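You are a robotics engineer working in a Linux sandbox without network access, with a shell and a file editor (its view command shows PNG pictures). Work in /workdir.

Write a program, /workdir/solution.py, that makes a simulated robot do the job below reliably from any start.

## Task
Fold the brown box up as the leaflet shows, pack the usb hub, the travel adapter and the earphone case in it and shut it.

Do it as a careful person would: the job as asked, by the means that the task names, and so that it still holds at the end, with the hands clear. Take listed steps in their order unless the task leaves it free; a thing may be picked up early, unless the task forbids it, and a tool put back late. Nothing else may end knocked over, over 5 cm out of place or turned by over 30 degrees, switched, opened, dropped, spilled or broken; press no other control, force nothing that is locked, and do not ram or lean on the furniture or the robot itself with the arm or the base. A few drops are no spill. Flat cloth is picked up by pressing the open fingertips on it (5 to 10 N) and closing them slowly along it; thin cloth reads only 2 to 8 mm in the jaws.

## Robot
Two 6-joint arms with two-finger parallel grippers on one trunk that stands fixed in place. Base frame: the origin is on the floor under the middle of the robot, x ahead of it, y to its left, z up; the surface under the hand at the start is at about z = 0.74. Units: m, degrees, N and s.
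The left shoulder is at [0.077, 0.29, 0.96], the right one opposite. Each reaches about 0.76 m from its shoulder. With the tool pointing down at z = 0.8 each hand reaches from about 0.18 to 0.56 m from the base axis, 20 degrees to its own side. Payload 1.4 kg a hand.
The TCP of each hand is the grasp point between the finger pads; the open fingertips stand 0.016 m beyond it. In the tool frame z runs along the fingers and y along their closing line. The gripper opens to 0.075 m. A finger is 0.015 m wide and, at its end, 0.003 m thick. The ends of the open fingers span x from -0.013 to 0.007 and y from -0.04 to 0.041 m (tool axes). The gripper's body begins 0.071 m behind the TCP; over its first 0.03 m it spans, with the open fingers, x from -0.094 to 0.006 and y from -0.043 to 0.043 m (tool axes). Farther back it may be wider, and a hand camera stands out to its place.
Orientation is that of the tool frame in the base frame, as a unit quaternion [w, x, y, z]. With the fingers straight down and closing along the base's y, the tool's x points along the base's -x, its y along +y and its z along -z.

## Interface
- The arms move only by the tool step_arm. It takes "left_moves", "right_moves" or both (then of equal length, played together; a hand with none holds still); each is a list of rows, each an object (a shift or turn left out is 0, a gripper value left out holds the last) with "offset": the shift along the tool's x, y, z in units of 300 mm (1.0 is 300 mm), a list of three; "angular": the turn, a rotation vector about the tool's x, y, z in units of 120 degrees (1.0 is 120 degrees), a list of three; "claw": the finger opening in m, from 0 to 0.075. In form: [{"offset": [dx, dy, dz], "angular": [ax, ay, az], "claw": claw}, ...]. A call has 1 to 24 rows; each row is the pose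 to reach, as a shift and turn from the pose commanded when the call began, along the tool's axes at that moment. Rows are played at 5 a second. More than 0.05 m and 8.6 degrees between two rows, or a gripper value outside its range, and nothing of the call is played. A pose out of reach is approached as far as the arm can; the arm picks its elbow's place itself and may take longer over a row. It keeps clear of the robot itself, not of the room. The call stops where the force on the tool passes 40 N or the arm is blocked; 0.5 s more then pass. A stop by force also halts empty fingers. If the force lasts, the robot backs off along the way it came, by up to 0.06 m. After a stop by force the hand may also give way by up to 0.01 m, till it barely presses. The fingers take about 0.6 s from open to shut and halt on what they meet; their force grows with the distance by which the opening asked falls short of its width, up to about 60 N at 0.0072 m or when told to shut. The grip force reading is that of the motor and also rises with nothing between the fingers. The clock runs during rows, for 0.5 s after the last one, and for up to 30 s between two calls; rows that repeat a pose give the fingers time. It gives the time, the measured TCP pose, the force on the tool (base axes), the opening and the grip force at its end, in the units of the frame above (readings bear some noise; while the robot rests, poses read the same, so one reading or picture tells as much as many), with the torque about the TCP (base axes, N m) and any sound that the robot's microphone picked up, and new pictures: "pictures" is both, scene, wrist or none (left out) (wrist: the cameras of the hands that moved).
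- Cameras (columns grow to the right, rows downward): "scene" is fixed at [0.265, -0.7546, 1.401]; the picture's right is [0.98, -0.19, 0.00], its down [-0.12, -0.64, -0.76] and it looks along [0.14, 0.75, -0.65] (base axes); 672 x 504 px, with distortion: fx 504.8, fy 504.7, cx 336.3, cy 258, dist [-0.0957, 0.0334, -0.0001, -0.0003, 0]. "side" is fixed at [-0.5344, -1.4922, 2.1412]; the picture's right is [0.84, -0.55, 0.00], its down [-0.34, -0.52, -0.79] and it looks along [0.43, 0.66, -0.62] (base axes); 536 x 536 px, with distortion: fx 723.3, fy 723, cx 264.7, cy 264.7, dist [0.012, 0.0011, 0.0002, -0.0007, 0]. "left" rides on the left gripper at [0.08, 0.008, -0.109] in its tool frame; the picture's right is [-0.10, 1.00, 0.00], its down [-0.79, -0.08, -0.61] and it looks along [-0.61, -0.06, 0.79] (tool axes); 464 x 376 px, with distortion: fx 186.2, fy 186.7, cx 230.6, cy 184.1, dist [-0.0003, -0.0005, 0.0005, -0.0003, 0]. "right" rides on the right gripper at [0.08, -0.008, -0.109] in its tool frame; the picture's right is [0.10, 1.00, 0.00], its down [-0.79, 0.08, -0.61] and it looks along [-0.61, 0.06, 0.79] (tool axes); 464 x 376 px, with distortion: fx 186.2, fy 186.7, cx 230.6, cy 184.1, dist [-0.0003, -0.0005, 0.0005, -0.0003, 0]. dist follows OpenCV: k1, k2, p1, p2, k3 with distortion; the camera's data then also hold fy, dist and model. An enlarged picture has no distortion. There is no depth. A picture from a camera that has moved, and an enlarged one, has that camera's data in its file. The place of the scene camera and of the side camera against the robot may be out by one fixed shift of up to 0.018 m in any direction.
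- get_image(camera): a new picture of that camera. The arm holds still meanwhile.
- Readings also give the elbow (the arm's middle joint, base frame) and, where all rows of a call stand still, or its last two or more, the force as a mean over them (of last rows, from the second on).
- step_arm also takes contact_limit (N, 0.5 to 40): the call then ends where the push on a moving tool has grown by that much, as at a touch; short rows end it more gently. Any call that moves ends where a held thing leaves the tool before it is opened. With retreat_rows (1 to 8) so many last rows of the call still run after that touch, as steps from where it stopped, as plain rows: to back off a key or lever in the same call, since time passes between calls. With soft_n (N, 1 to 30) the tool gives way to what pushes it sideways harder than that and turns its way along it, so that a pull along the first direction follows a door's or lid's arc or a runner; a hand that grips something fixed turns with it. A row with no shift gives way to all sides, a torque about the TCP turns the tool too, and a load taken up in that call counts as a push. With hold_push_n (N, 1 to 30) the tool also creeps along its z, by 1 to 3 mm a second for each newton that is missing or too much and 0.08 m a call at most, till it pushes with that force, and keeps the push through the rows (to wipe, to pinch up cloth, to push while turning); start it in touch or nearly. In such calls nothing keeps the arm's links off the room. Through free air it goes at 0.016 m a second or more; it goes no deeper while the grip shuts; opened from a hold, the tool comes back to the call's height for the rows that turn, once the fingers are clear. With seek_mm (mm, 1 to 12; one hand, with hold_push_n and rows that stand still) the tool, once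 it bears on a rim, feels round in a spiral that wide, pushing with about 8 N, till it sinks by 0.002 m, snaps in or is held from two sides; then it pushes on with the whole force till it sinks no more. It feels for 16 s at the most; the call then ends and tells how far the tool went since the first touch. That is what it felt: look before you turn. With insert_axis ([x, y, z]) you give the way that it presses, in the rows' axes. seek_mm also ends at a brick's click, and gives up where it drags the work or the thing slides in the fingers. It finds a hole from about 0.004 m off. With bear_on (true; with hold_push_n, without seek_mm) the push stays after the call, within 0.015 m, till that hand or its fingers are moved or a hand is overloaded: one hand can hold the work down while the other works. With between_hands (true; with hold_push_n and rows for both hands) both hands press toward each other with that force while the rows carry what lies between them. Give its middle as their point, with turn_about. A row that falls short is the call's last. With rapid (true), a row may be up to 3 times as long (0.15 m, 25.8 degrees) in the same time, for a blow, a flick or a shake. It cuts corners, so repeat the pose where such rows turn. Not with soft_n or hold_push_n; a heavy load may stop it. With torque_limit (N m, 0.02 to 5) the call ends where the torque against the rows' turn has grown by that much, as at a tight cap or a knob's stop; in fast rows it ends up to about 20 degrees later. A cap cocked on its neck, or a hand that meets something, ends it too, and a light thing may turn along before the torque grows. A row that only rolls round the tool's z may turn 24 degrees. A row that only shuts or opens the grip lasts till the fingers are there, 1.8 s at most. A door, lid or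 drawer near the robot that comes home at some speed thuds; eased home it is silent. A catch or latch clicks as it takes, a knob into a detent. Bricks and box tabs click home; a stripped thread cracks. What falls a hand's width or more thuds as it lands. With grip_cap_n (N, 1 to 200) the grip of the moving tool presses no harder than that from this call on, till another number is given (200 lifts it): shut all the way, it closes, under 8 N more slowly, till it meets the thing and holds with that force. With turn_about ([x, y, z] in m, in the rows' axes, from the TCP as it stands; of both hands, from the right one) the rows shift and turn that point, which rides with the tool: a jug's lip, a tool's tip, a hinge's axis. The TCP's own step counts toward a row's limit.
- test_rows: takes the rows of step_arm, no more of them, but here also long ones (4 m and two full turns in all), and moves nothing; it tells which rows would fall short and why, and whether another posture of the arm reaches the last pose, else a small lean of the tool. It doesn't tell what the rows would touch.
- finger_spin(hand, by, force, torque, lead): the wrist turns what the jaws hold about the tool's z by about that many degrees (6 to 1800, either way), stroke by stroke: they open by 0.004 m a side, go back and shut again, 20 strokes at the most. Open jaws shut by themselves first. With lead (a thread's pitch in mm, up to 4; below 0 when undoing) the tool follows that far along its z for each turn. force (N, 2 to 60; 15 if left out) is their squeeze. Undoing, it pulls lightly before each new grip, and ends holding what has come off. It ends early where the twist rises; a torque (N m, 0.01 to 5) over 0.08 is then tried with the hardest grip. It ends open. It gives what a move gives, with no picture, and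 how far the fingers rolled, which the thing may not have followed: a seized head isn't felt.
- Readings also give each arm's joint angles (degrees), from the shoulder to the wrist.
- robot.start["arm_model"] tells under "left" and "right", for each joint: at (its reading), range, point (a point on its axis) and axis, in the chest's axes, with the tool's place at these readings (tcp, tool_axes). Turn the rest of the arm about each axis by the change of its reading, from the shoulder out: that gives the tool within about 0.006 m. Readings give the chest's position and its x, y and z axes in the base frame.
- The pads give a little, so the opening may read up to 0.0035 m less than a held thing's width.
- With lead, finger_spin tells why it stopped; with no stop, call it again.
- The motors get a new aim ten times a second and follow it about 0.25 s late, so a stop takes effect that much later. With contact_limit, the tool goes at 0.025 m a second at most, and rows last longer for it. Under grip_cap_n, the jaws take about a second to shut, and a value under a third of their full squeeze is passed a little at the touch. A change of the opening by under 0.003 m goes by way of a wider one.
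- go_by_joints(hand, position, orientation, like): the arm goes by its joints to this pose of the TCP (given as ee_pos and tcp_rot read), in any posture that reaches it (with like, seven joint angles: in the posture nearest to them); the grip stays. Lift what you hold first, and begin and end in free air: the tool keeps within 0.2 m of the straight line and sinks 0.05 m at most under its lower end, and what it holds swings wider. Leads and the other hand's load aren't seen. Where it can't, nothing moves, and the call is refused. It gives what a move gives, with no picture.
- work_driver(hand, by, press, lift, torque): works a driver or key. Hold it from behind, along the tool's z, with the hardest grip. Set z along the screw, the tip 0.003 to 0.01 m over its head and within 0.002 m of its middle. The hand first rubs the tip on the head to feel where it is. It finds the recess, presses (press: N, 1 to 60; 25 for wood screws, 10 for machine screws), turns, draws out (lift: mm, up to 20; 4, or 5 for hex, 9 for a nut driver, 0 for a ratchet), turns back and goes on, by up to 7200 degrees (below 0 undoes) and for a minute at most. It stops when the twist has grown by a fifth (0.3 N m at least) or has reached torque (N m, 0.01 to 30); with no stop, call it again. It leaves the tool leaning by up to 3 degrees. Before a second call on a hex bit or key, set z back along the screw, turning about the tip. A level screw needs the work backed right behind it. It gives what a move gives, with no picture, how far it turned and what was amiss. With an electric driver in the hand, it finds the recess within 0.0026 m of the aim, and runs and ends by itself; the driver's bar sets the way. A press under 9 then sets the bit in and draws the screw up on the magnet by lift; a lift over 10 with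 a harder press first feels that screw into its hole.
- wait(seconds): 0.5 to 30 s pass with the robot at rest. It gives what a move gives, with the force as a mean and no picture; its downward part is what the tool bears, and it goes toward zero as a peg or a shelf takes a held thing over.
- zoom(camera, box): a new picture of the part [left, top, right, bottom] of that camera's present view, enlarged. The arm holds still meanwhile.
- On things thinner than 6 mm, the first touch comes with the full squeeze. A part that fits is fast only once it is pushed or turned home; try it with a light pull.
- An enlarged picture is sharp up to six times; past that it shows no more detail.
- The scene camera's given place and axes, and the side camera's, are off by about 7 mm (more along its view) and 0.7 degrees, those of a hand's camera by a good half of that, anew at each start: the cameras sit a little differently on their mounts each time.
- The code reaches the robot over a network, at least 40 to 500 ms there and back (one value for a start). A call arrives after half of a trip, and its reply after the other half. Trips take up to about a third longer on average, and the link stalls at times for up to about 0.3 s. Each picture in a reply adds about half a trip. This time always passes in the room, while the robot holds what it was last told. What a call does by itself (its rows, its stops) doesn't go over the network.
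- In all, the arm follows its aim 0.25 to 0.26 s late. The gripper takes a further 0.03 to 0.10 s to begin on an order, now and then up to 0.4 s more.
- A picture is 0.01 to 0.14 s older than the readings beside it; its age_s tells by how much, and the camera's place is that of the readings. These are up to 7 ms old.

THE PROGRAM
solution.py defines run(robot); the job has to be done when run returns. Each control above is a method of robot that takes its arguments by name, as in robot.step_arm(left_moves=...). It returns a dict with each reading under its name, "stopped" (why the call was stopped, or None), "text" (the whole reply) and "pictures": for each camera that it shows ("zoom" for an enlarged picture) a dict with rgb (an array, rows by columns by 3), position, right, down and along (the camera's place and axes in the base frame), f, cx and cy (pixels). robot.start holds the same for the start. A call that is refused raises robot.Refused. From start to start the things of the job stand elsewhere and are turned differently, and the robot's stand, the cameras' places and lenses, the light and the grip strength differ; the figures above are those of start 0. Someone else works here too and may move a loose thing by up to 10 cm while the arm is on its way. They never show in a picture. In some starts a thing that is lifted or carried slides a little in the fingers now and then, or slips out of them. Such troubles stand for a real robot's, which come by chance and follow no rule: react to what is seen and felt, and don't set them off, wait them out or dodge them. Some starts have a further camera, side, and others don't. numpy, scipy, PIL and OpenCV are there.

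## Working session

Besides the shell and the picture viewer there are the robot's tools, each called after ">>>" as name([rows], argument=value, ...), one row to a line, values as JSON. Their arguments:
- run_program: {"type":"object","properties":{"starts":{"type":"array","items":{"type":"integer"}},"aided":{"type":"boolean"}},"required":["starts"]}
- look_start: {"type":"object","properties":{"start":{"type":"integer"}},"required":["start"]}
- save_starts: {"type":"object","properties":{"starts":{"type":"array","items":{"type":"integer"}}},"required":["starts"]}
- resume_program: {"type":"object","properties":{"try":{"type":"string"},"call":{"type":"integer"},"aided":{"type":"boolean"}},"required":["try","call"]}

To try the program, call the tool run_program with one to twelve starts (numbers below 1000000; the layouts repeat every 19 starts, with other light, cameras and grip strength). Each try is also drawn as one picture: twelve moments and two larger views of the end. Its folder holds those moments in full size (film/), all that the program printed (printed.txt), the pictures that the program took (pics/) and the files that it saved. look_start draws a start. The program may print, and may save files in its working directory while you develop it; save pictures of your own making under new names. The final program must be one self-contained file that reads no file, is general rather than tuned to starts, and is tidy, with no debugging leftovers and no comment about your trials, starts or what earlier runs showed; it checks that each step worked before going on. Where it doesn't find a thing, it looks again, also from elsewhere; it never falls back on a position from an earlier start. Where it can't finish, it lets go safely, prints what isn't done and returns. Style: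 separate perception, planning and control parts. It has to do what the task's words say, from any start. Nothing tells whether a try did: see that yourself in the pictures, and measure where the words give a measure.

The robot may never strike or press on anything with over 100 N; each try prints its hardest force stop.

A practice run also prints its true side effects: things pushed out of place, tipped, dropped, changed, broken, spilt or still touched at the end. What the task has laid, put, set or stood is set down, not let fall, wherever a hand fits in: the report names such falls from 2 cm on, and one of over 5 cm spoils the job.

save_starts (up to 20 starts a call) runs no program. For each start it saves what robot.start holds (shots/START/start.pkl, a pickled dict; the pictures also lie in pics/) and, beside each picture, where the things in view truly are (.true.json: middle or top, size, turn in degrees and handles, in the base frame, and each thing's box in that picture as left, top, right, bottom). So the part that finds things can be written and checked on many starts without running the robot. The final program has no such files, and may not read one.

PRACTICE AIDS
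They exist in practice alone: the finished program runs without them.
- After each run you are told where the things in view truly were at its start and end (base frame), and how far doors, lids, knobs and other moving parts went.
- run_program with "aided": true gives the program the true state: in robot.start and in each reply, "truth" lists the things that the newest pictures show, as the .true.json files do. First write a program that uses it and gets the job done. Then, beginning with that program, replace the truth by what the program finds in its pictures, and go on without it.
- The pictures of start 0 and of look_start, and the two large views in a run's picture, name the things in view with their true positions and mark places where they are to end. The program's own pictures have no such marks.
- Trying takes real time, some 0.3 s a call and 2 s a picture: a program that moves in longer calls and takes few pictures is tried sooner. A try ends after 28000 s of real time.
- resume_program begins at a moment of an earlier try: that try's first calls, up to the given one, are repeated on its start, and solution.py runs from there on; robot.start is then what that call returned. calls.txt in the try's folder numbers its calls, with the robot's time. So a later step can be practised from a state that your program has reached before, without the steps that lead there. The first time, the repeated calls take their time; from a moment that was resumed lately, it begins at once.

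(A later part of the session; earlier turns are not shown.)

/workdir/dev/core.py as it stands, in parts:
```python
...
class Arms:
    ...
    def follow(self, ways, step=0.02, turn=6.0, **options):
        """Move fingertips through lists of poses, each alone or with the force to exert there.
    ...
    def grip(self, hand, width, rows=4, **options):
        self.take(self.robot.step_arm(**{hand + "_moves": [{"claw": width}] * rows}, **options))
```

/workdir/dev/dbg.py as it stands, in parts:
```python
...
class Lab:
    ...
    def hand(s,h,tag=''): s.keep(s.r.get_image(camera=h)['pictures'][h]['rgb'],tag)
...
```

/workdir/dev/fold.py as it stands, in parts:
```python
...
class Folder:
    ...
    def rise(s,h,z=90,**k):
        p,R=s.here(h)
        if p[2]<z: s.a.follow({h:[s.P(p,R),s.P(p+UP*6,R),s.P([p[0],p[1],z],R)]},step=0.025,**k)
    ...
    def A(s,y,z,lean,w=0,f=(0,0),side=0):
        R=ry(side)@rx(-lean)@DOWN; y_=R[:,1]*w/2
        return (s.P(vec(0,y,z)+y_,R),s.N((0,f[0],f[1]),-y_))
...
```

```bash
cd /workdir; cat dev/fold.py
```

```text
from dbg import *
UP=vec(0,0,1)
OTHER={'left':'right','right':'left'}
SIGN={'left':1,'right':-1}
STIFF=1.1   # N m a radian, for each metre of crease
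def moment(width,angle):
    """N mm that a crease of this width (mm) takes when first folded to this angle"""
    return STIFF*width*np.radians(np.interp(angle,[0,8,21,45,90,137,180],[0,8,15,27,46,60,70]))
class Crease:
    def __init__(s,point,out,length,width,normal=UP):
        s.H,s.u,s.n,s.L,s.W=vec(*point),vec(*out),vec(*normal),length,width; s.axis=cross(s.u,s.n)
    def turn(s,deg): return rot(s.axis*np.radians(deg))
    def along(s,deg): return s.turn(deg)@s.u
    def face(s,deg): return s.turn(deg)@s.n
class Folder:
    verbose=False
    def __init__(s,L): s.L=L; s.a=L.a
    def P(s,p,R): return s.L.B*Pose(np.asarray(p,float)*MM,R)
    def N(s,f,at=(0,0,0)): return s.L.N(*f,at=at)
    def here(s,h):
        t=s.L.B.inv()*s.a.aim(h); return t.p/MM,t.R
    def locate(s,tag='',**k):
        s.L.view(tag=tag,**k); s.L.B=s.L.r.box(); s.L.say(tag,[])
    def rise(s,h,z=90,**k):
        p,R=s.here(h)
        if p[2]<z: s.a.follow({h:[s.P(p,R),s.P(p+UP*6,R),s.P([p[0],p[1],z],R)]},step=0.025,**k)
    def park(s,h,claw=None):
        s.rise(h); s.a.follow({h:Pose(vec(.28,SIGN[h]*.27,.95),DOWN)},step=0.04,turn=7,claw={} if claw is None else {h:claw})
    def go(s,h,p,R,claw,above=90):
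        s.rise(h,above)
        s.a.follow({h:[s.P([p[0],p[1],max(above,p[2])],R)]},step=0.04,turn=7,claw={h:claw},grip_cap_n=200)
        s.a.follow({h:[s.P(p,R)]},step=0.02)
    def hold(s,h,x,y,R,claw=0,force=18,z=3):
        s.go(h,(x,y,z+9),R,claw)
        s.a.follow({h:[s.P((x,y,z),R),(s.P((x,y,z-1),R),s.N((0,0,-force)))]},step=0.005)
    def drag(s,goal,spots,down=9):
        """Fingertips pressed on the card at these spots take it along to the goal."""
        a=s.a; B=s.L.B
        for h,(x,y) in spots.items(): s.go(h,(x,y,12),B.R.T@DOWN,0)
        a.follow({h:[s.P((x,y,3),B.R.T@DOWN),(s.P((x,y,2),B.R.T@DOWN),wrench(-down*UP))] for h,(x,y) in spots.items()},step=0.005)
        want={h:a.tip(h).p+goal(vec(x,y,0)*MM)-B(vec(x,y,0)*MM) for h,(x,y) in spots.items()}
        def pose(p): return Pose(np.r_[p[:2],TABLE_Z+0.002],DOWN)
        way={}
        for h in spots:
            p=a.tip(h).p; d=want[h]-p; f=wrench(0.55*down*d/max(0.01,np.linalg.norm(d))-down*UP)
            way[h]=[(pose(p),f),(pose(want[h]),f),(pose(want[h]),wrench(-down*UP))]
        a.follow(way,step=0.012)
        print('drag',*[(want[h]-a.tip(h).p)*1000 for h in spots])
        a.follow({h:[pose(a.tip(h).p),pose(a.tip(h).p).shifted(0.06*UP)] for h in spots},step=0.02)
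    def bite(s,h,c,R0,roll=32,down=24,d=12,cap=9,inward=4):
        """One finger presses the card behind the crease; the other takes the edge and levers it up."""
        a=s.a; wide=min(75,c.L+d+7); flat=-np.degrees(3/wide)
        def T(roll,w,z=2):
            return s.P(vec(*(c.H-d*c.u)[:2],z)+c.along(roll)*w/2,c.turn(roll)@R0)
        def F(t,w,f,share=0,push=0): return s.N(-UP*f*(1-share)-c.u*push,-c.along(t)*w/2)+s.N(-UP*f*share,c.along(t)*w/2)
        def state():
            t=s.L.B.inv()*a.tip(h); i=t.p/MM-t.R[:,1]*np.sign(t.R[:,1]@c.u)*a.width(h)*500
            return 'r%.1f in%.1f w%.1f g%.0f | '%(np.degrees(np.arcsin(t.R[:,2]@c.u)),(c.H-i)@c.u,a.width(h)*1000,a.reply[h+'_gripper_force'])
        p=s.L.B.inv()*T(flat,wide,20); s.go(h,p.p/MM,p.R,wide*MM,above=s.here(h)[0][2] if s.here(h)[0][2]<30 else 90)
        a.follow({h:[T(flat,wide,3),(T(flat,wide),F(0,wide,5,.5)),(T(flat,wide),F(0,wide,down,.25))]},step=0.004)
        held=False; o='bite '
        try:
            a.follow({h:[(T(flat,wide-8),F(0,wide,down,.25,inward))]},claw={h:(c.L-14)*MM},rest=6,grip_cap_n=cap); w=a.width(h)*1000; o+=state()
            t0=None
            for t in (3,roll/2,roll):
                a.follow({h:[(T(u,w-u/12),F(u,w,down,-0.06,inward)) for u in ([t] if t0 is None else np.linspace(t0,t,5)[1:])]},turn=1.3,rest=0,carrying=True); o+=state(); t0=t
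                held=a.width(h)>(c.L-5)*MM and a.reply[h+'_gripper_force']>2
                if not held: break
            if held: a.take(s.L.r.wait(seconds=2))
            a.follow({h:[(T(t,w),F(t,w,down)),(T(t,wide),F(t,wide,down/2))]},step=0.008,turn=5,claw={h:wide*MM})
        except Trouble as e:
            if 'left the tool' not in str(e): raise
        print(o,held)
        a.follow({h:[T(t,wide),T(flat,wide,24).shifted(s.L.B.R@c.u*0.002)]},step=0.008,claw={h:wide*MM})
        return held
    def sweep(s,h,c,pose,start,top,holder=None,wait=0,extra=1.0,depth=11):
        """The shut fingers push a raised panel over."""
        a=s.a; r=c.L-8
        def way(t,push=True):
            edge=c.H+c.along(t)*c.L-c.face(t)*1.5+c.u*4.5-UP*depth; edge[2]=max(edge[2],2)
            onto=c.H+c.along(t)*r-c.face(t)*3.5
            k=np.clip((t-90)/20,0,1); p=edge*(1-k)+onto*k
            f=c.face(t)*(moment(c.W,t)/r+extra*k)-c.along(t)*np.interp(t,[30,80],[3.5,0])
            if holder is not None:
                to=vec(*holder,0)-p; f=f+c.axis*(f@c.u)*(to@c.axis)/(to@c.u)
            return (s.P(p,pose(t)),s.N(f)) if push else s.P(p+c.u*6,pose(t))
        p=s.L.B.inv()*way(start,False); s.go(h,p.p/MM+c.u*6,p.R,0)
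        a.follow({h:[way(start,False)]+[way(t) for t in np.linspace(start,top,int((top-start)/10)+1)]},step=0.008)
        if wait: a.take(s.L.r.wait(seconds=wait))
        s.L.view(tag='top',at=tuple(c.H)); s.L.say('top',[h])
        a.follow({h:[way(t,False) for t in np.linspace(top,top*.55,6)]},step=0.012); s.rise(h)
    def side(s,k):
        c=Crease((k*81.5,40,1.5),(k,0,0),50,167)
        s.bite('left',c,rz(-90)@DOWN); s.rise('left',60); s.locate('bitten')
        lean=lambda t: ry(np.interp(t,[20,90,135],[-8,-5,-5]) if k<0 else 0)@rx(-22)@rz(-90)@DOWN
        p=c.H+c.u*62+UP*40; s.go('left',p,lean(0),0)
        s.hold('right',-k*55,-20,rx(30)@rz(90+20*k)@DOWN)
        s.L.mark('held')
        s.sweep('left',c,lean,14,132,holder=(-k*55,-20),wait=15)
        s.park('right'); s.locate('side')
    def ear(s,k,end,top=142):
        """k: far or near side; end: front or back"""
        name='brown box '+('left' if k>0 else 'right')
        h='left' if end>0 else 'right'; start=s.L.r.truth[name+(' front ear' if end>0 else ' back ear')]['now']
        c=Crease((k*81.5,end*83.3,13),(0,end,0),58,46,(-k,0,0))
        def way(t,push=True):
            R=ry(-k*np.interp(t,[60,130],[0,5]))@rx(-end*np.interp(t,[60,130],[15,27]))@rz(60*end)@DOWN
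            n=c.face(t); off=1.5+6.5*abs(n@R[:,0])+2*abs(n@R[:,1])
            p=c.H+c.along(t)*42-n*(off if push else off+12)
            return (s.P(p,R),s.N(n*moment(46,t)/42)) if push else s.P(p,R)
        p=s.L.B.inv()*way(start-8,False); s.go(h,p.p/MM,p.R,0,above=75)
        s.a.follow({h:[way(t) for t in np.linspace(start,top,12)]},step=0.012)
        s.a.take(s.L.r.wait(seconds=5))
        s.L.hand(h,'top'); s.L.say('top',[h])
        s.a.follow({h:[way(t,False) for t in np.linspace(top,85,5)]},step=0.012); s.rise(h,75)
        s.L.hand(h,'ear'); s.L.say('ear',[])
    def lift(s,h,c,R,top,w=45,press=4,wait=0,looks=()):
        """The outer finger's pad takes the raised edge of a panel by friction and carries it over."""
        a=s.a; inward=R[:,1]*np.sign(-R[:,1]@c.u)
        def way(t,push=1.0,off=0):
            edge=c.H+c.along(t)*c.L-c.face(t)*1.5-UP*13; edge[2]=max(edge[2],0)
            onto=c.H+c.along(t)*(c.L-10)-c.face(t)*1.5
            k=np.clip((t-75)/20,0,1); p=edge*(1-k)+onto*k+c.u*off
            f=c.face(t)*(moment(c.W,t)/(c.L-10*k)+k)-c.along(t)*np.interp(t,[45,75],[press,0])
            return (s.P(p+inward*w/2,R),s.N(f*push,-inward*w/2))
        p=s.L.B.inv()*way(0,0,9)[0]; s.go(h,p.p/MM+UP*8,R,w*MM)
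        a.follow({h:[way(0,0,9)[0],(way(0,0,7)[0],s.N(-UP*1,-inward*w/2)),(way(0)[0],s.N(-UP*1-c.u*1,-inward*w/2)),(way(0)[0],s.N(-UP*1-c.u*(press+1),-inward*w/2))]},step=0.004)
        t0=14
        for t1 in list(looks)+[top]:
            a.follow({h:[way(t) for t in np.linspace(t0,t1,int((t1-t0)/5)+1)]},step=0.008); t0=t1
            if t1==top and wait: a.take(s.L.r.wait(seconds=wait))
            s.L.hz(h,[130,110,330,260],'%d'%t1); s.L.say('%d'%t1,[h])
        a.follow({h:[way(t,0,2) for t in np.linspace(top,top*.58,6)]},step=0.012); s.rise(h)
    def clamp(s,h,k,angle=87,force=10):
        """Pinch a side from above and hold it upright."""
        e=SIGN[h]; R=ry(k*(90-angle))@rx(-38*e)@rz(-90*e)@DOWN
        p=vec(k*(81.5+30*np.cos(np.radians(angle))),e*48,33)
        s.go(h,p,R,0.034,above=75); s.a.settle(h)
        s.a.grip(h,0,rows=6,grip_cap_n=25)
        s.a.follow({h:[(s.P(p,R),s.N((0,0,-force)))]})
    def unclamp(s,h):
        p,R=s.here(h); s.a.follow({h:[s.P(p,R)]},rest=0); s.a.grip(h,0.03,rows=3,grip_cap_n=200); s.rise(h,75)
    def over(s,k,start,top=147):
        a=s.a; h='left'
        c=Crease((k*81.5,30,1.5),(k,0,0),50,167); r=40
        R=rx(-22)@rz(-90)@DOWN
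        def way(t,push=True,more=0):
            p=c.H+c.along(t)*r-c.face(t)*3.5
            f=c.face(t)*(moment(c.W,t)/r*np.clip((t-start)/50,0,1)+more)
            return (s.P(p,R),s.N(f)) if push else s.P(p+c.u*6,R)
        def angle():
            d=(s.L.B.inv()*a.tip(h)).p/MM-c.H; return np.degrees(np.arctan2(d[2],d@c.u))+2
        p=s.L.B.inv()*way(start,False); s.go(h,p.p/MM+c.u*6,p.R,0)
        s.hold('right',-k*50,-55,rx(35)@rz(90+20*k)@DOWN)
        a.follow({h:[way(start,False)]+[way(t) for t in np.linspace(start,135,7)]},step=0.008)
        for m in (4,6,8,10,12,14):
            a.follow({h:[way(top,True,m)]},step=0.008,rest=8); print(m,'%.1f'%angle())
            if angle()>top-2: break
        a.follow({h:[way(top,True,m-3)]}); a.take(s.L.r.wait(seconds=6)); s.L.hand(h,'waited'); s.L.say('waited %.1f'%angle(),[h])
        a.follow({h:[way(top)]+[way(t,False) for t in np.linspace(top,78,6)]},step=0.012); s.rise(h)
        s.park('right')
    def A(s,y,z,lean,w=0,f=(0,0),side=0):
        R=ry(side)@rx(-lean)@DOWN; y_=R[:,1]*w/2
        return (s.P(vec(0,y,z)+y_,R),s.N((0,f[0],f[1]),-y_))
    def front1(s):
        a=s.a; h='left'; A=s.A
        p=s.L.B.inv()*A(207,14,30)[0]; s.go(h,p.p/MM,p.R,0)
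        a.follow({h:[A(203,2,30),A(190,2,30,0,(-1,0)),A(188,3,30,0,(-3,0))]},step=0.005)
        a.follow({h:[A(183,18,30,0,(-3,0.3)),A(172,36,30,0,(-2,0.5)),A(152,52,30,0,(-1.5,0.5)),A(120,60,30,0,(-1.5,0.5))]},step=0.006)
        a.follow({h:[A(120,61,32,48,(-1.5,0))]},claw={h:0.048},step=0.01)
        a.follow({h:[A(104,70,32,48,(-1.5,0)),A(88,72,32,48,(-1.5,-.5))]},step=0.006)
    def front2(s):
        a=s.a; h='left'; bias=np.zeros(2); A=s.A
        def finger():
            t=s.L.B.inv()*a.tip(h); return (t.p/MM-t.R[:,1]*a.width(h)*500)[1:]
        for y,z,lean,w,f in [(76,69,30,48,(-1.5,-.5)),(65,64,27,48,(-1.5,-1)),(58,57,22,48,(-1.5,-1.5)),(56,51,18,47,(-1,-2)),(56,45,14,45,(-1,-2.5)),(60,36,9,40,(-1,-3)),(67,28,3,30,(-1,-3))]:
            a.follow({h:[A(y,z,lean,w,bias+f)]},step=0.004,turn=3,claw={h:w*MM})
            e=finger()-vec(y,z); bias[0]-=0.15*e[0]; bias[1]=np.clip(bias[1]-0.3*e[1],-4,2)
        a.follow({h:[A(72,23,0,22,(0,-3))]},step=0.006,claw={h:0.020},rest=2)
        a.follow({h:[A(78,21,0,10,(0,-4))]},step=0.006,claw={h:0},grip_cap_n=200,rest=10)
        a.grip(h,0.013); a.follow({h:[A(76,26,0,13,(0,0),20)]},turn=3)
        a.follow({h:[A(78,26,0,10,(0,0),20)]},claw={h:0.0095},rest=4)
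        R=rx(45)@rz(-45)@DOWN
        s.go('right',(-62,0,80),R,0,above=80)
        y=(s.L.B.inv()*a.tip(h)).p[1]/MM+6
        a.follow({'right':[s.P((-62,y,68),R)]})
        for f in (12,17,21,25):
            a.follow({'right':[(s.P((-62,y,51),R),s.N((0,0,-f)))]},step=0.004,rest=4); print(f,a.reply['text'].count('click'))
            if 'click' in a.reply['text']: break
        a.follow({'right':[s.P((-62,y,54),R),s.P((-62,y,70),R),s.P((-62,0,90),R)]},step=0.012)
        a.grip(h,0.03); s.rise(h); s.L.hand(h,'front'); s.L.say('front',[])
    def prise(s,h,c,R,name,least=19):
        for i in range(5):
            held=s.bite(h,c,R); s.rise(h,60); s.L.hand(h,'bitten'); s.L.B=s.L.r.box(); s.L.say('bitten',[])
            if s.L.r.truth['brown box '+name]['now']>=least: break
    def lidparts(s):
        flap=Crease((0,-300.7,1.5),(0,-1,0),40.3,143)
        wing={k:Crease((k*77.2,-250,1.5),(k,0,0),41.6,147) for k in (1,-1)}
        s.park('left')
        s.prise('right',flap,DOWN,'lid flap')
        for k in wing: s.prise('right',wing[k],rz(90)@DOWN,('left' if k>0 else 'right')+' lid wing')
        s.go('right',(0,-300,70),DOWN,0.045)
        s.hold('left',0,-168,rx(-42)@DOWN,force=22); s.L.mark('bitten')
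        s.lift('right',flap,rx(10)@DOWN,107,wait=5); s.L.hand('right'); s.L.say('flap',[])
        for k in wing:
            s.lift('right',wing[k],ry(k*8)@rx(20)@rz(90)@DOWN,158,wait=7); s.L.hand('right'); s.L.say('wing',[])
        s.go('right',(0,-330,90),DOWN,0); s.go('left',(0,130,90),rx(-40)@DOWN,0); s.L.hand('right'); s.L.B=s.L.r.box(); s.L.say('lid parts',[]); s.L.mark('lidparts')
    def shut(s):
        a=s.a; P=s.P; N=s.N
        def look(tag,hs=HANDS): s.L.view(cam='side',at=(0,-80,60),half=0.25,tag=tag); s.L.say(tag,hs)
        RL=rx(-55)@DOWN
        s.hold('left',0,82,RL,force=12,z=53)
        def r(y,z,lean,f=(0,0)): return (P((0,y,z),rx(lean)@DOWN),N((0,*f)))
        s.go('right',(0,-335,22),rx(45)@DOWN,0)
        a.follow({'right':[r(-315,22,45),r(-308,30,45,(1,0)),r(-300,70,45,(1,.3)),r(-275,125,45,(1,.3)),r(-240,170,45,(1,.3))]},step=0.012,rest=10); look('lifted')
        a.follow({'right':[r(-285,125,50),r(-325,70,55),r(-345,20,55)]},step=0.015); look('let down')
        a.follow({'right':[r(-320,6,55),r(-280,10,55),r(-265,60,55),r(-215,125,55,(.5,.5)),r(-130,135,52,(1,0)),r(-95,103,50,(2,0))]},step=0.012); look('upright'); s.L.mark('upright')
        def both(al,lean,low,f=1.0):
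            """upper finger on the lid, lower finger on the back wall"""
            up=vec(0,-86.5,52.4)+50*vec(0,np.cos(np.radians(al)),np.sin(np.radians(al)))+3*vec(0,-np.sin(np.radians(al)),np.cos(np.radians(al)))
            R=rx(lean)@DOWN; w=(up[1]-low)/R[1,1]; y_=R[:,1]*w/2; n=vec(0,np.sin(np.radians(al)),-np.cos(np.radians(al)))
            return (P(up-y_,R),N(n*moment(154,90-al)/50,y_)+N((0,f,0),-y_)),w
        a.follow({'right':[r(-75,103,50,(2.5,-.5))]},step=0.01); look('75')
        for al,lean in ((60,60),(45,55),(33,50),(22,45)):
            p,w=both(al,lean,-90.5); a.follow({'right':[p]},claw={'right':w*MM},step=0.006,rest=3); print('w',w); look('%d'%al,['right'])
        s.L.mark('22')
        def l(al,th,push=1.0,off=0,r=30):
            H=vec(0,-86.5,52.4)+163.3*vec(0,np.cos(np.radians(al)),np.sin(np.radians(al))); t=np.radians(al-th)
            u=vec(0,np.cos(t),np.sin(t)); n=vec(0,-np.sin(t),np.cos(t))
            return (P(H+u*r+n*(3+off),RL),N(-n*push*157*np.radians(max(0,th-60))/r))
        a.follow({'left':[P((0,82,53),RL),P((0,84,60),RL),P((0,125,70),RL),P((0,125,115),RL),l(22,60,0,10)]},step=0.012); look('ready')
        a.follow({'left':[l(22,t) for t in (60,75,90,103)]},step=0.004); look('tucked')
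        for al,lean in ((16,40),(11,36)):
            p,w=both(al,lean,-90.5,4); a.follow({'right':[p],'left':[l(al,101)]},claw={'right':w*MM},step=0.004); look('%d'%al)
        p,w=both(4,30,-90.5,1); a.follow({'right':[p],'left':[P((0,95,62),RL)]},claw={'right':w*MM},step=0.004); look('4')
        R=rx(-30)@DOWN
        a.follow({'left':[P((0,90,95),R),P((0,55,90),R),P((0,55,54),R),(P((0,55,53),R),N((0,0,-10)))]},step=0.008,rest=10); look('pressed')
        a.grip('right',0.075); s.rise('right',120); a.take(s.L.r.wait(seconds=5)); s.rise('left',120); look('free',[])
        a.take(s.L.r.wait(seconds=30)); look('30 s',[])
```

```bash
cd /workdir; cat dev/dbg.py; cat dev/exp.py; cat dev/geo.py
```

```text
from core import *
import pickle,os,sys
from PIL import Image
np.set_printoptions(precision=1,suppress=True,linewidth=200)
SHORT={'right side':'Rs','left side':'Ls','right front ear':'Rfe','left front ear':'Lfe','right back ear':'Rbe','left back ear':'Lbe','front wall':'fw','wall top':'top','inner wall':'in','back wall':'bw','lid':'lid','right lid wing':'Rw','left lid wing':'Lw','lid flap':'flap'}
class Spy:
    """wraps the robot; counts calls, keeps the truth"""
    def __init__(s,robot):
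        s._r=robot; s.seen=set(); s.start=robot.start; s.Refused=robot.Refused; s.n=0; s.truth={}; s.fresh=set(); s.note(robot.start)
    def note(s,r):
        s.fresh=set()
        for t in r.get('truth',[]): s.truth[t['name']]=t; s.fresh.add(t['name'])
        for l in r['text'].split('\n'):
            if not l.startswith(('left_','right_','chest','clock','left joints','right joints','stops so','a new pic','taken')) and not ('of its own' in l and s.n>0 and l in s.seen) and l.strip(): print('  MSG',s.n,l[:200]); s.seen.add(l)
    def __getattr__(s,k):
        def f(**a):
            r=getattr(s._r,k)(**a); s.n+=1; s.note(r); return r
        return f
    def box(s):
        t=s.truth['brown box']; return Pose(t['centre'][:2]+[TABLE_Z],rz(t['yaw']-180))
    def state(s):
        t=s.truth.get('brown box')
        if t is None: return ''
        return f"box {t['centre']} {(t['yaw'])%360-180:.0f} tilt {t['tilt']} "+' '.join(f"{v}={s.truth['brown box '+k]['now']:.0f}" for k,v in SHORT.items() if 'brown box '+k in s.fresh and abs(s.truth['brown box '+k]['now'])>0.4)
class Lab:
    def __init__(s,robot,st=None,resume=None):
        s.r=Spy(robot); s.shots=[]; s.base=0
        if resume:
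            d=pickle.load(open(resume,'rb')); 
            if 'arm_model' not in robot.start: robot.start['arm_model']=d['arm_model']
            s.a=Arms(s.r); s.a.model=d['model']; s.a.command=d['command']; s.a.goal=d['goal']; s.a.force=d['force']; s.B=d['B']; s.r.n=d['n']; s.r.truth={**d['truth'],**s.r.truth}; s.cams=d['cams']
        else:
            s.a=Arms(s.r); cal=pickle.load(open('/workdir/dev/calib.pkl','rb'))
            for h in HANDS:
                s.a.model[h].errors,s.a.model[h].mount=cal[st,h]; s.a.anchor(h)
            s.B=s.r.box(); s.cams={k:{x:y for x,y in v.items() if x!='rgb'} for k,v in robot.start['pictures'].items()}
    def mark(s,name):
        pickle.dump(dict(model=s.a.model,command=s.a.command,goal=s.a.goal,force=s.a.force,B=s.B,n=s.r.n,truth=s.r.truth,cams=s.cams,arm_model=s.r.start['arm_model']),open(f'at_{s.r.n}.pkl','wb')); print('MARK',name,s.r.n)
    def P(s,x,y,z,R): return s.B*Pose(vec(x,y,z)*MM,R)
    def N(s,x,y,z,at=(0,0,0)): return wrench(s.B.R@vec(x,y,z),s.B.R@vec(*at)*MM)
    def say(s,tag='',hands=HANDS):
        o=f'[{s.r.n}] {tag}: '
        for h in hands:
            t=s.B.inv()*s.a.tip(h); g=s.B.inv()*s.a.aim(h); o+=f"{h[0]} {t.p*1000} e{(t.p-g.p)*1000} F{np.round(s.a.reply[h+'_wrist_force']).astype(int)} w{s.a.width(h)*1000:.1f} "
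        print(o+s.r.state())
    def view(s,cam='scene',at=(0,0,20),half=0.17,tag=''):
        p=s.cams[cam]; Q=s.B(vec(*at)*MM)-p['position']; z=Q@p['along']; u=p['cx']+p['f']*(Q@p['right'])/z; v=p['cy']+p['f']*(Q@p['down'])/z; w=p['f']*half/z
        W,H=2*p['cx'],2*p['cy']; u=np.clip(u,w,W-w-10); v=np.clip(v,w*.75,H-w*.75-14)
        s.keep(s.r.zoom(camera=cam,box=[float(u-w),float(v-w*.75),float(u+w),float(v+w*.75)])['pictures']['zoom']['rgb'],tag)
    def hand(s,h,tag=''): s.keep(s.r.get_image(camera=h)['pictures'][h]['rgb'],tag)
    def hz(s,h,box,tag=''): s.keep(s.r.zoom(camera=h,box=[float(b) for b in box])['pictures']['zoom']['rgb'],tag)
    def keep(s,im,tag):
        im=im.astype(np.float32); im=np.clip(255*(im/max(60,np.percentile(im,99)))**0.8,0,255).astype(np.uint8)
        im=cv2.resize(im,(500,375),interpolation=cv2.INTER_AREA); cv2.putText(im,f'{s.r.n} {tag}',(4,16),0,0.55,(255,255,0),1); s.shots.append(im)
    def done(s):
        if not s.shots: return
        c=min(4,len(s.shots)) if len(s.shots)>6 else min(3,len(s.shots)); S=s.shots+[s.shots[0]*0]*(-len(s.shots)%c)
        im=Image.fromarray(np.vstack([np.hstack(S[i:i+c]) for i in range(0,len(S),c)])); im.save('sheet.png')
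        try: im.save('/workdir/pics/last.png')
        except Exception as e: print(e)
def guarded(f):
    def run(robot):
        import traceback
        box=[]
        Image.new('RGB',(20,20)).save('/workdir/pics/last.png')
        try: f(robot,box)
        except Exception: print(traceback.format_exc()[-700:])
        for L in box: L.done()
    return run
from fold import *
@guarded
def run(robot,keep):
    L=Lab(robot,resume='/workdir/runs/056_start0/at_263.pkl'); keep.append(L); a=L.a; F=Folder(L)
    F.front2(); L.mark('front'); F.lidparts(); F.shut()
from core import *
import pickle
SP=np.array([(0,0,0,-5,7,1,1),(0,-10,0,-28,13,1,1),(0,-35,6,-50,14,1,1),(0,-65,8,-60,12,1,1),(0,-92,8,-63,10,1,1),(0,-5,10,-62,17,1,1),(0,-10,30,-88,20,1,0),(0,0,0,-120,32,0,0),(0,0,0,-160,32,0,0),(0,55,0,-125,8,0,0),(0,90,0,-130,17,0,0),(0,-45,0,-100,20,0,0),
 (1,0,0,0,33,0,0),(1,0,0,36,33,0,0),(2,0,0,0,45,0,0),(2,35,0,0,35,0,0),(3,0,0,0,45,0,0),(3,-60,0,0,35,0,0),(3,-120,0,0,35,0,0)],float)
_m=SP[:,5]>0
REAL=(np.r_[SP[:,0],SP[_m,0]].astype(int),np.r_[SP[:,1:4],SP[_m,1:4]*[1,-1,1]],np.r_[SP[:,4],SP[_m,4]],np.r_[SP[:,6],-SP[_m,6]])
*FIT,BODY=pickle.load(open('/workdir/dev/spheres.pkl','rb'))
def frames(m,q):
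    tcp,p,a=m.chain(q); u=unit(p[3]-p[2])
    return [tcp*TIP,Pose(p[5],np.c_[a[4],cross(a[5],a[4]),a[5]]),Pose(p[4],np.c_[a[4],a[3],cross(a[4],a[3])]),Pose(p[3],np.c_[u,a[3],cross(u,a[3])])]
def balls(F,w,S):
    l,C,r,j=S; C=C+np.outer(j*w*500,vec(0,1,0))
    return np.array([F[k].p*1000+F[k].R@c for k,c in zip(l,C)]),r
def clearance(M,q,w):
    """real gap, fitted gap, body gap left, right (mm)"""
    F={h:frames(M[h],q[h]) for h in HANDS}; o=[]
    for S in (REAL,FIT):
        (a,r),(b,_)=[balls(F[h],w[h],S) for h in HANDS]
        o.append((np.linalg.norm(a[:,None]-b[None],axis=-1)-r[:,None]-r[None]).min())
    for c in (a,b):
        dx=c[:,0]-BODY[0]; dz=np.maximum(BODY[1]-c[:,2],c[:,2]-BODY[2])
        o.append((np.where((dx>0)&(dz>0),np.hypot(dx,dz),np.maximum(dx,dz))-r).min())
    return np.array(o)
_s=pickle.load(open('/workdir/shots/0/start.pkl','rb'))
M0={h:ArmModel(_s['arm_model'][h],vec(0,0,.96)) for h in HANDS}
def check(B,l,r,wl=0,wr=0):
    q={};s=''
    for h,p in zip(HANDS,(l,r)):
        q[h],e=M0[h].solve(B*Pose(vec(*p[:3])*MM,p[3]),HOME_JOINTS,margin=0.05)
        s+=f"{h[0]} {np.degrees(q[h]).astype(int)}{' MISS %.0f'%(e*1000) if e>1e-3 else ''} "
    return s+str(clearance(M0,q,{'left':wl,'right':wr}).astype(int))
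def worst(B,ls,rs,wl=0,wr=0):
    """least gaps over lists of poses; misses"""
    Q={};miss=0
    for h,ps in zip(HANDS,(ls,rs)):
        Q[h]=[]
        for p in ps:
            q,e=M0[h].solve(B*Pose(vec(*p[:3])*MM,p[3]),HOME_JOINTS,margin=0.05); Q[h].append(q); miss=max(miss,e)
    n=max(len(ls),len(rs))
    c=np.min([clearance(M0,{h:Q[h][min(i,len(Q[h])-1)] for h in HANDS},{'left':wl,'right':wr}) for i in range(n)],0)
    return f"{c.astype(int)}{' MISS %.0f'%(miss*1000) if miss>1e-3 else ''}"
```

```bash
cd /workdir; python - <<'E'
s=open('dev/fold.py').read()
s=s.replace("a.grip(h,0.03); s.rise(h); s.L.hand(h,'front')","a.grip(h,0.03); a.follow({h:[A(83,42,0,0,(0,0),20),A(83,62,0,0,(0,0),10),A(83,90,0)]},step=0.015); s.L.hand(h,'front')")
open('dev/fold.py','w').write(s)
E
grep -n "A(83,42" dev/fold.py
```

```text
191:        a.grip(h,0.03); a.follow({h:[A(83,42,0,0,(0,0),20),A(83,62,0,0,(0,0),10),A(83,90,0)]},step=0.015); s.L.hand(h,'front'); s.L.say('front',[])
```

>>> resume_program(try="056_start0", call=263, aided=true)

```text
start 0: the program ran to its end; ended at 667 s after 24 calls; force stops 0; side effects: kit box front is still touched; kit box inner is still touched; kit box left side is still touched; picture: runs/062_start0/film.png
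truly, at the start (base frame, m): brown box middle [0.357, -0.037, 0.741], turned 174.0 degrees; usb hub middle [0.577, 0.141, 0.749], turned -31.0 degrees; brown box inside top [0.357, -0.039, 0.743], turned 174.0 degrees; travel adapter middle [0.551, -0.027, 0.754], turned 99.0 degrees; earphone case middle [0.551, -0.166, 0.752], turned 84.0 degrees; brown box right front ear middle [0.262, 0.085, 0.741], turned to -0.0 degrees (shut 90.0, open 0.0); brown box back wall middle [0.346, -0.149, 0.741], turned to -0.0 degrees (shut 90.0, open 0.0); brown box inner wall middle [0.374, 0.131, 0.741], turned to -0.0 degrees (shut 90.0, open 0.0); brown box wall top middle [0.371, 0.103, 0.741], turned to -0.0 degrees (shut 90.0, open 0.0); brown box right back ear middle [0.239, -0.138, 0.741], turned to 0.0 degrees (shut 90.0, open 0.0); brown box front wall middle [0.368, 0.074, 0.741], turned to -0.0 degrees (shut 90.0, open 0.0); brown box lid middle [0.335, -0.256, 0.741], turned to 0.0 degrees (shut 90.0, open 0.0); brown box right lid wing middle [0.238, -0.249, 0.741], turned to 0.0 degrees (shut 90.0, open 0.0); brown box right side middle [0.25, -0.027, 0.741], turned to -0.0 degrees (shut 90.0, open 0.0); brown box left back ear middle [0.452, -0.159, 0.741], turned to 0.0 degrees (shut 90.0, open 0.0); brown box left lid wing middle [0.431, -0.269, 0.741], turned to 0.0 degrees (shut 90.0, open 0.0)
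truly, at the end (base frame, m): brown box middle [0.412, 0.075, 0.742], turned 173.0 degrees; usb hub middle [0.577, 0.141, 0.749], turned -31.0 degrees; brown box inside top [0.412, 0.073, 0.743], turned 173.0 degrees; travel adapter middle [0.551, -0.027, 0.754], turned 99.0 degrees; earphone case middle [0.551, -0.166, 0.752], turned 84.0 degrees; brown box front wall middle [0.423, 0.161, 0.767], turned to 90.5 degrees (shut 90.0, open 0.0); brown box inner wall middle [0.422, 0.154, 0.771], turned to 120.2 degrees (shut 90.0, open 0.0); brown box wall top middle [0.423, 0.158, 0.794], turned to 57.7 degrees (shut 90.0, open 0.0); brown box left front ear middle [0.475, 0.151, 0.768], turned to 90.0 degrees (shut 90.0, open 0.0); brown box right front ear middle [0.371, 0.164, 0.768], turned to 90.0 degrees (shut 90.0, open 0.0); brown box left side middle [0.494, 0.065, 0.767], turned to 88.8 degrees (shut 90.0, open 0.0); brown box right side middle [0.331, 0.086, 0.768], turned to 88.8 degrees (shut 90.0, open 0.0); brown box left back ear middle [0.454, -0.018, 0.768], turned to 82.8 degrees (shut 90.0, open 0.0); brown box right back ear middle [0.348, -0.005, 0.768], turned to 81.7 degrees (shut 90.0, open 0.0); brown box back wall middle [0.398, -0.036, 0.742], turned to -0.4 degrees (shut 90.0, open 0.0); brown box lid middle [0.384, -0.142, 0.742], turned to -0.1 degrees (shut 90.0, open 0.0)
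truly, parts that move: brown box right front ear turns from 90 (shut) to 0 (open) degrees: -0 at the start, -0 to 90 on the way, 90 at the end; brown box back wall turns from 90 (shut) to 0 (open) degrees: -0 at the start, -0.4 to 0.2 on the way, -0.4 at the end; brown box inner wall turns from 90 (shut) to 0 (open) degrees: -0 at the start, -0 to 132.6 on the way, 120.2 at the end; brown box wall top turns from 90 (shut) to 0 (open) degrees: -0 at the start, -0 to 57.7 on the way, 57.7 at the end; brown box right back ear turns from 90 (shut) to 0 (open) degrees: 0 at the start, 0 to 82.2 on the way, 81.7 at the end; brown box front wall turns from 90 (shut) to 0 (open) degrees: -0 at the start, -0 to 90.6 on the way, 90.5 at the end; brown box lid turns from 90 (shut) to 0 (open) degrees: 0 at the start, -0.2 to 0.1 on the way, -0.1 at the end; brown box right lid wing turns from 90 (shut) to 0 (open) degrees: 0 at the start, 0 to 0 on the way, 0 at the end
  MSG 274 stopped in row 9 (left hand): the held thing left the tool; the commanded pose is now the measured one
  MSG 283 right hand out of reach, approached as far as the arm can: row 4 (row 4: the arm would meet the other arm; short by 0.029 m and 5.0 degrees)
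  MSG 283 stopped in row 5 (left hand): the held thing left the tool; the commanded pose is now the measured one
  MSG 286 stopped in row 12 (right hand): the arm was blocked (hand on the other arm); the commanded pose is now the measured one
 ~~~~~~~~^^
  File "/workdir/dev/fold.py", line 188, in front2
    a.follow({'right':[(s.P((-62,y,51),R),s.N((0,0,-f)))]},step=0.004,rest=4); print(f,a.reply['text'].count('click'))
    ~~~~~~~~^^^^^^^^^^^^^^^^^^^^^^^^^^^^^^^^^^^^^^^^^^^^^^^^^^^^^^^^^^^^^^^^^
  File "/workdir/dev/core.py", line 319, in follow
    self.play({h: p[1:] for h, p in paths.items()}, forces, **options)
    ~~~~~~~~~^^^^^^^^^^^^^^^^^^^^^^^^^^^^^^^^^^^^^^^^^^^^^^^^^^^^^^^^^
  File "/workdir/dev/core.py", line 293, in play
    raise Trouble(reply["stopped"] or "a pose is out of reach")
core.Trouble: stopped in row 12 (right hand): the arm was blocked (hand on the other arm); the commanded pose is now the measured one
```

```bash
cd /workdir; cat runs/062_start0/printed.txt | head -30; tail -30 runs/062_start0/calls.txt | cut -c1-200; echo; tail -32 runs/061_start0/calls.txt | cut -c1-160; head -12 runs/061_start0/printed.txt
```

```text
  MSG 274 stopped in row 9 (left hand): the held thing left the tool; the commanded pose is now the measured one
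  MSG 283 right hand out of reach, approached as far as the arm can: row 4 (row 4: the arm would meet the other arm; short by 0.029 m and 5.0 degrees)
  MSG 283 stopped in row 5 (left hand): the held thing left the tool; the commanded pose is now the measured one
  MSG 286 stopped in row 12 (right hand): the arm was blocked (hand on the other arm); the commanded pose is now the measured one
 ~~~~~~~~^^
  File "/workdir/dev/fold.py", line 188, in front2
    a.follow({'right':[(s.P((-62,y,51),R),s.N((0,0,-f)))]},step=0.004,rest=4); print(f,a.reply['text'].count('click'))
    ~~~~~~~~^^^^^^^^^^^^^^^^^^^^^^^^^^^^^^^^^^^^^^^^^^^^^^^^^^^^^^^^^^^^^^^^^
  File "/workdir/dev/core.py", line 319, in follow
    self.play({h: p[1:] for h, p in paths.items()}, forces, **options)
    ~~~~~~~~~^^^^^^^^^^^^^^^^^^^^^^^^^^^^^^^^^^^^^^^^^^^^^^^^^^^^^^^^^
  File "/workdir/dev/core.py", line 293, in play
    raise Trouble(reply["stopped"] or "a pose is out of reach")
core.Trouble: stopped in row 12 (right hand): the arm was blocked (hand on the other arm); the commanded pose is now the measured one

258 608.2 s step_arm
259 610.6 s step_arm
260 615.3 s step_arm
261 616.9 s step_arm
262 619.4 s step_arm
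263 619.5 s get_image
264 621.2 s step_arm
265 622.9 s step_arm
266 624.3 s step_arm
267 625.9 s step_arm
268 627.4 s step_arm
269 628.8 s step_arm
270 630.2 s step_arm
271 631.7 s step_arm
272 634.7 s step_arm
273 637.1 s step_arm
274 639.9 s step_arm
275 640.7 s go_by_joints
276 641.6 s step_arm
277 643.4 s step_arm
278 646.7 s step_arm
279 652.2 s step_arm
280 653.9 s step_arm
281 656.0 s step_arm
282 658.8 s step_arm
283 661.0 s step_arm
284 661.8 s go_by_joints
285 663.1 s go_by_joints
286 666.2 s step_arm
287 667.0 s go_by_joints

255 603.2 s step_arm
256 604.9 s step_arm
257 606.3 s step_arm
258 608.2 s step_arm
259 610.6 s step_arm
260 615.3 s step_arm
261 616.9 s step_arm
262 619.4 s step_arm
263 619.5 s get_image
264 621.2 s step_arm
265 622.9 s step_arm
266 624.3 s step_arm
267 625.7 s step_arm
268 627.2 s step_arm
269 628.6 s step_arm
270 630.1 s step_arm
271 631.5 s step_arm
272 634.5 s step_arm
273 636.6 s step_arm
274 639.1 s step_arm
275 640.9 s step_arm
276 644.1 s step_arm
277 649.4 s step_arm
278 650.6 s step_arm
279 652.7 s step_arm
280 655.3 s step_arm
281 657.1 s step_arm
282 658.0 s go_by_joints
283 658.9 s go_by_joints
284 660.5 s step_arm
285 664.8 s step_arm
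286 666.4 s step_arm
12 0
  MSG 281 stopped in row 6 (left hand): the held thing left the tool; the commanded pose is now the measured one
  MSG 284 heard: click, click
17 2
.mark('front'); F.lidparts(); F.shut()
    ~~~~~~~~^^
  File "/workdir/dev/fold.py", line 191, in front2
    a.grip(h,0.03); s.rise(h); s.L.hand(h,'front'); s.L.say('front',[])
                    ~~~~~~^^^
  File "/workdir/dev/fold.py", line 26, in rise
    if p[2]<z: s.a.follow({h:[s.P(p,R),s.P(p+UP*6,R),s.P([p[0],p[1],z],R)]},step=0.025,**k)
               ~~~~~~~~~~^^^^^^^^^^^^^^^^^^^^^^^^^^^^^^^^^^^^^^^^^^^^^^^^^^^^^^^^^^^^^^^^^^
```

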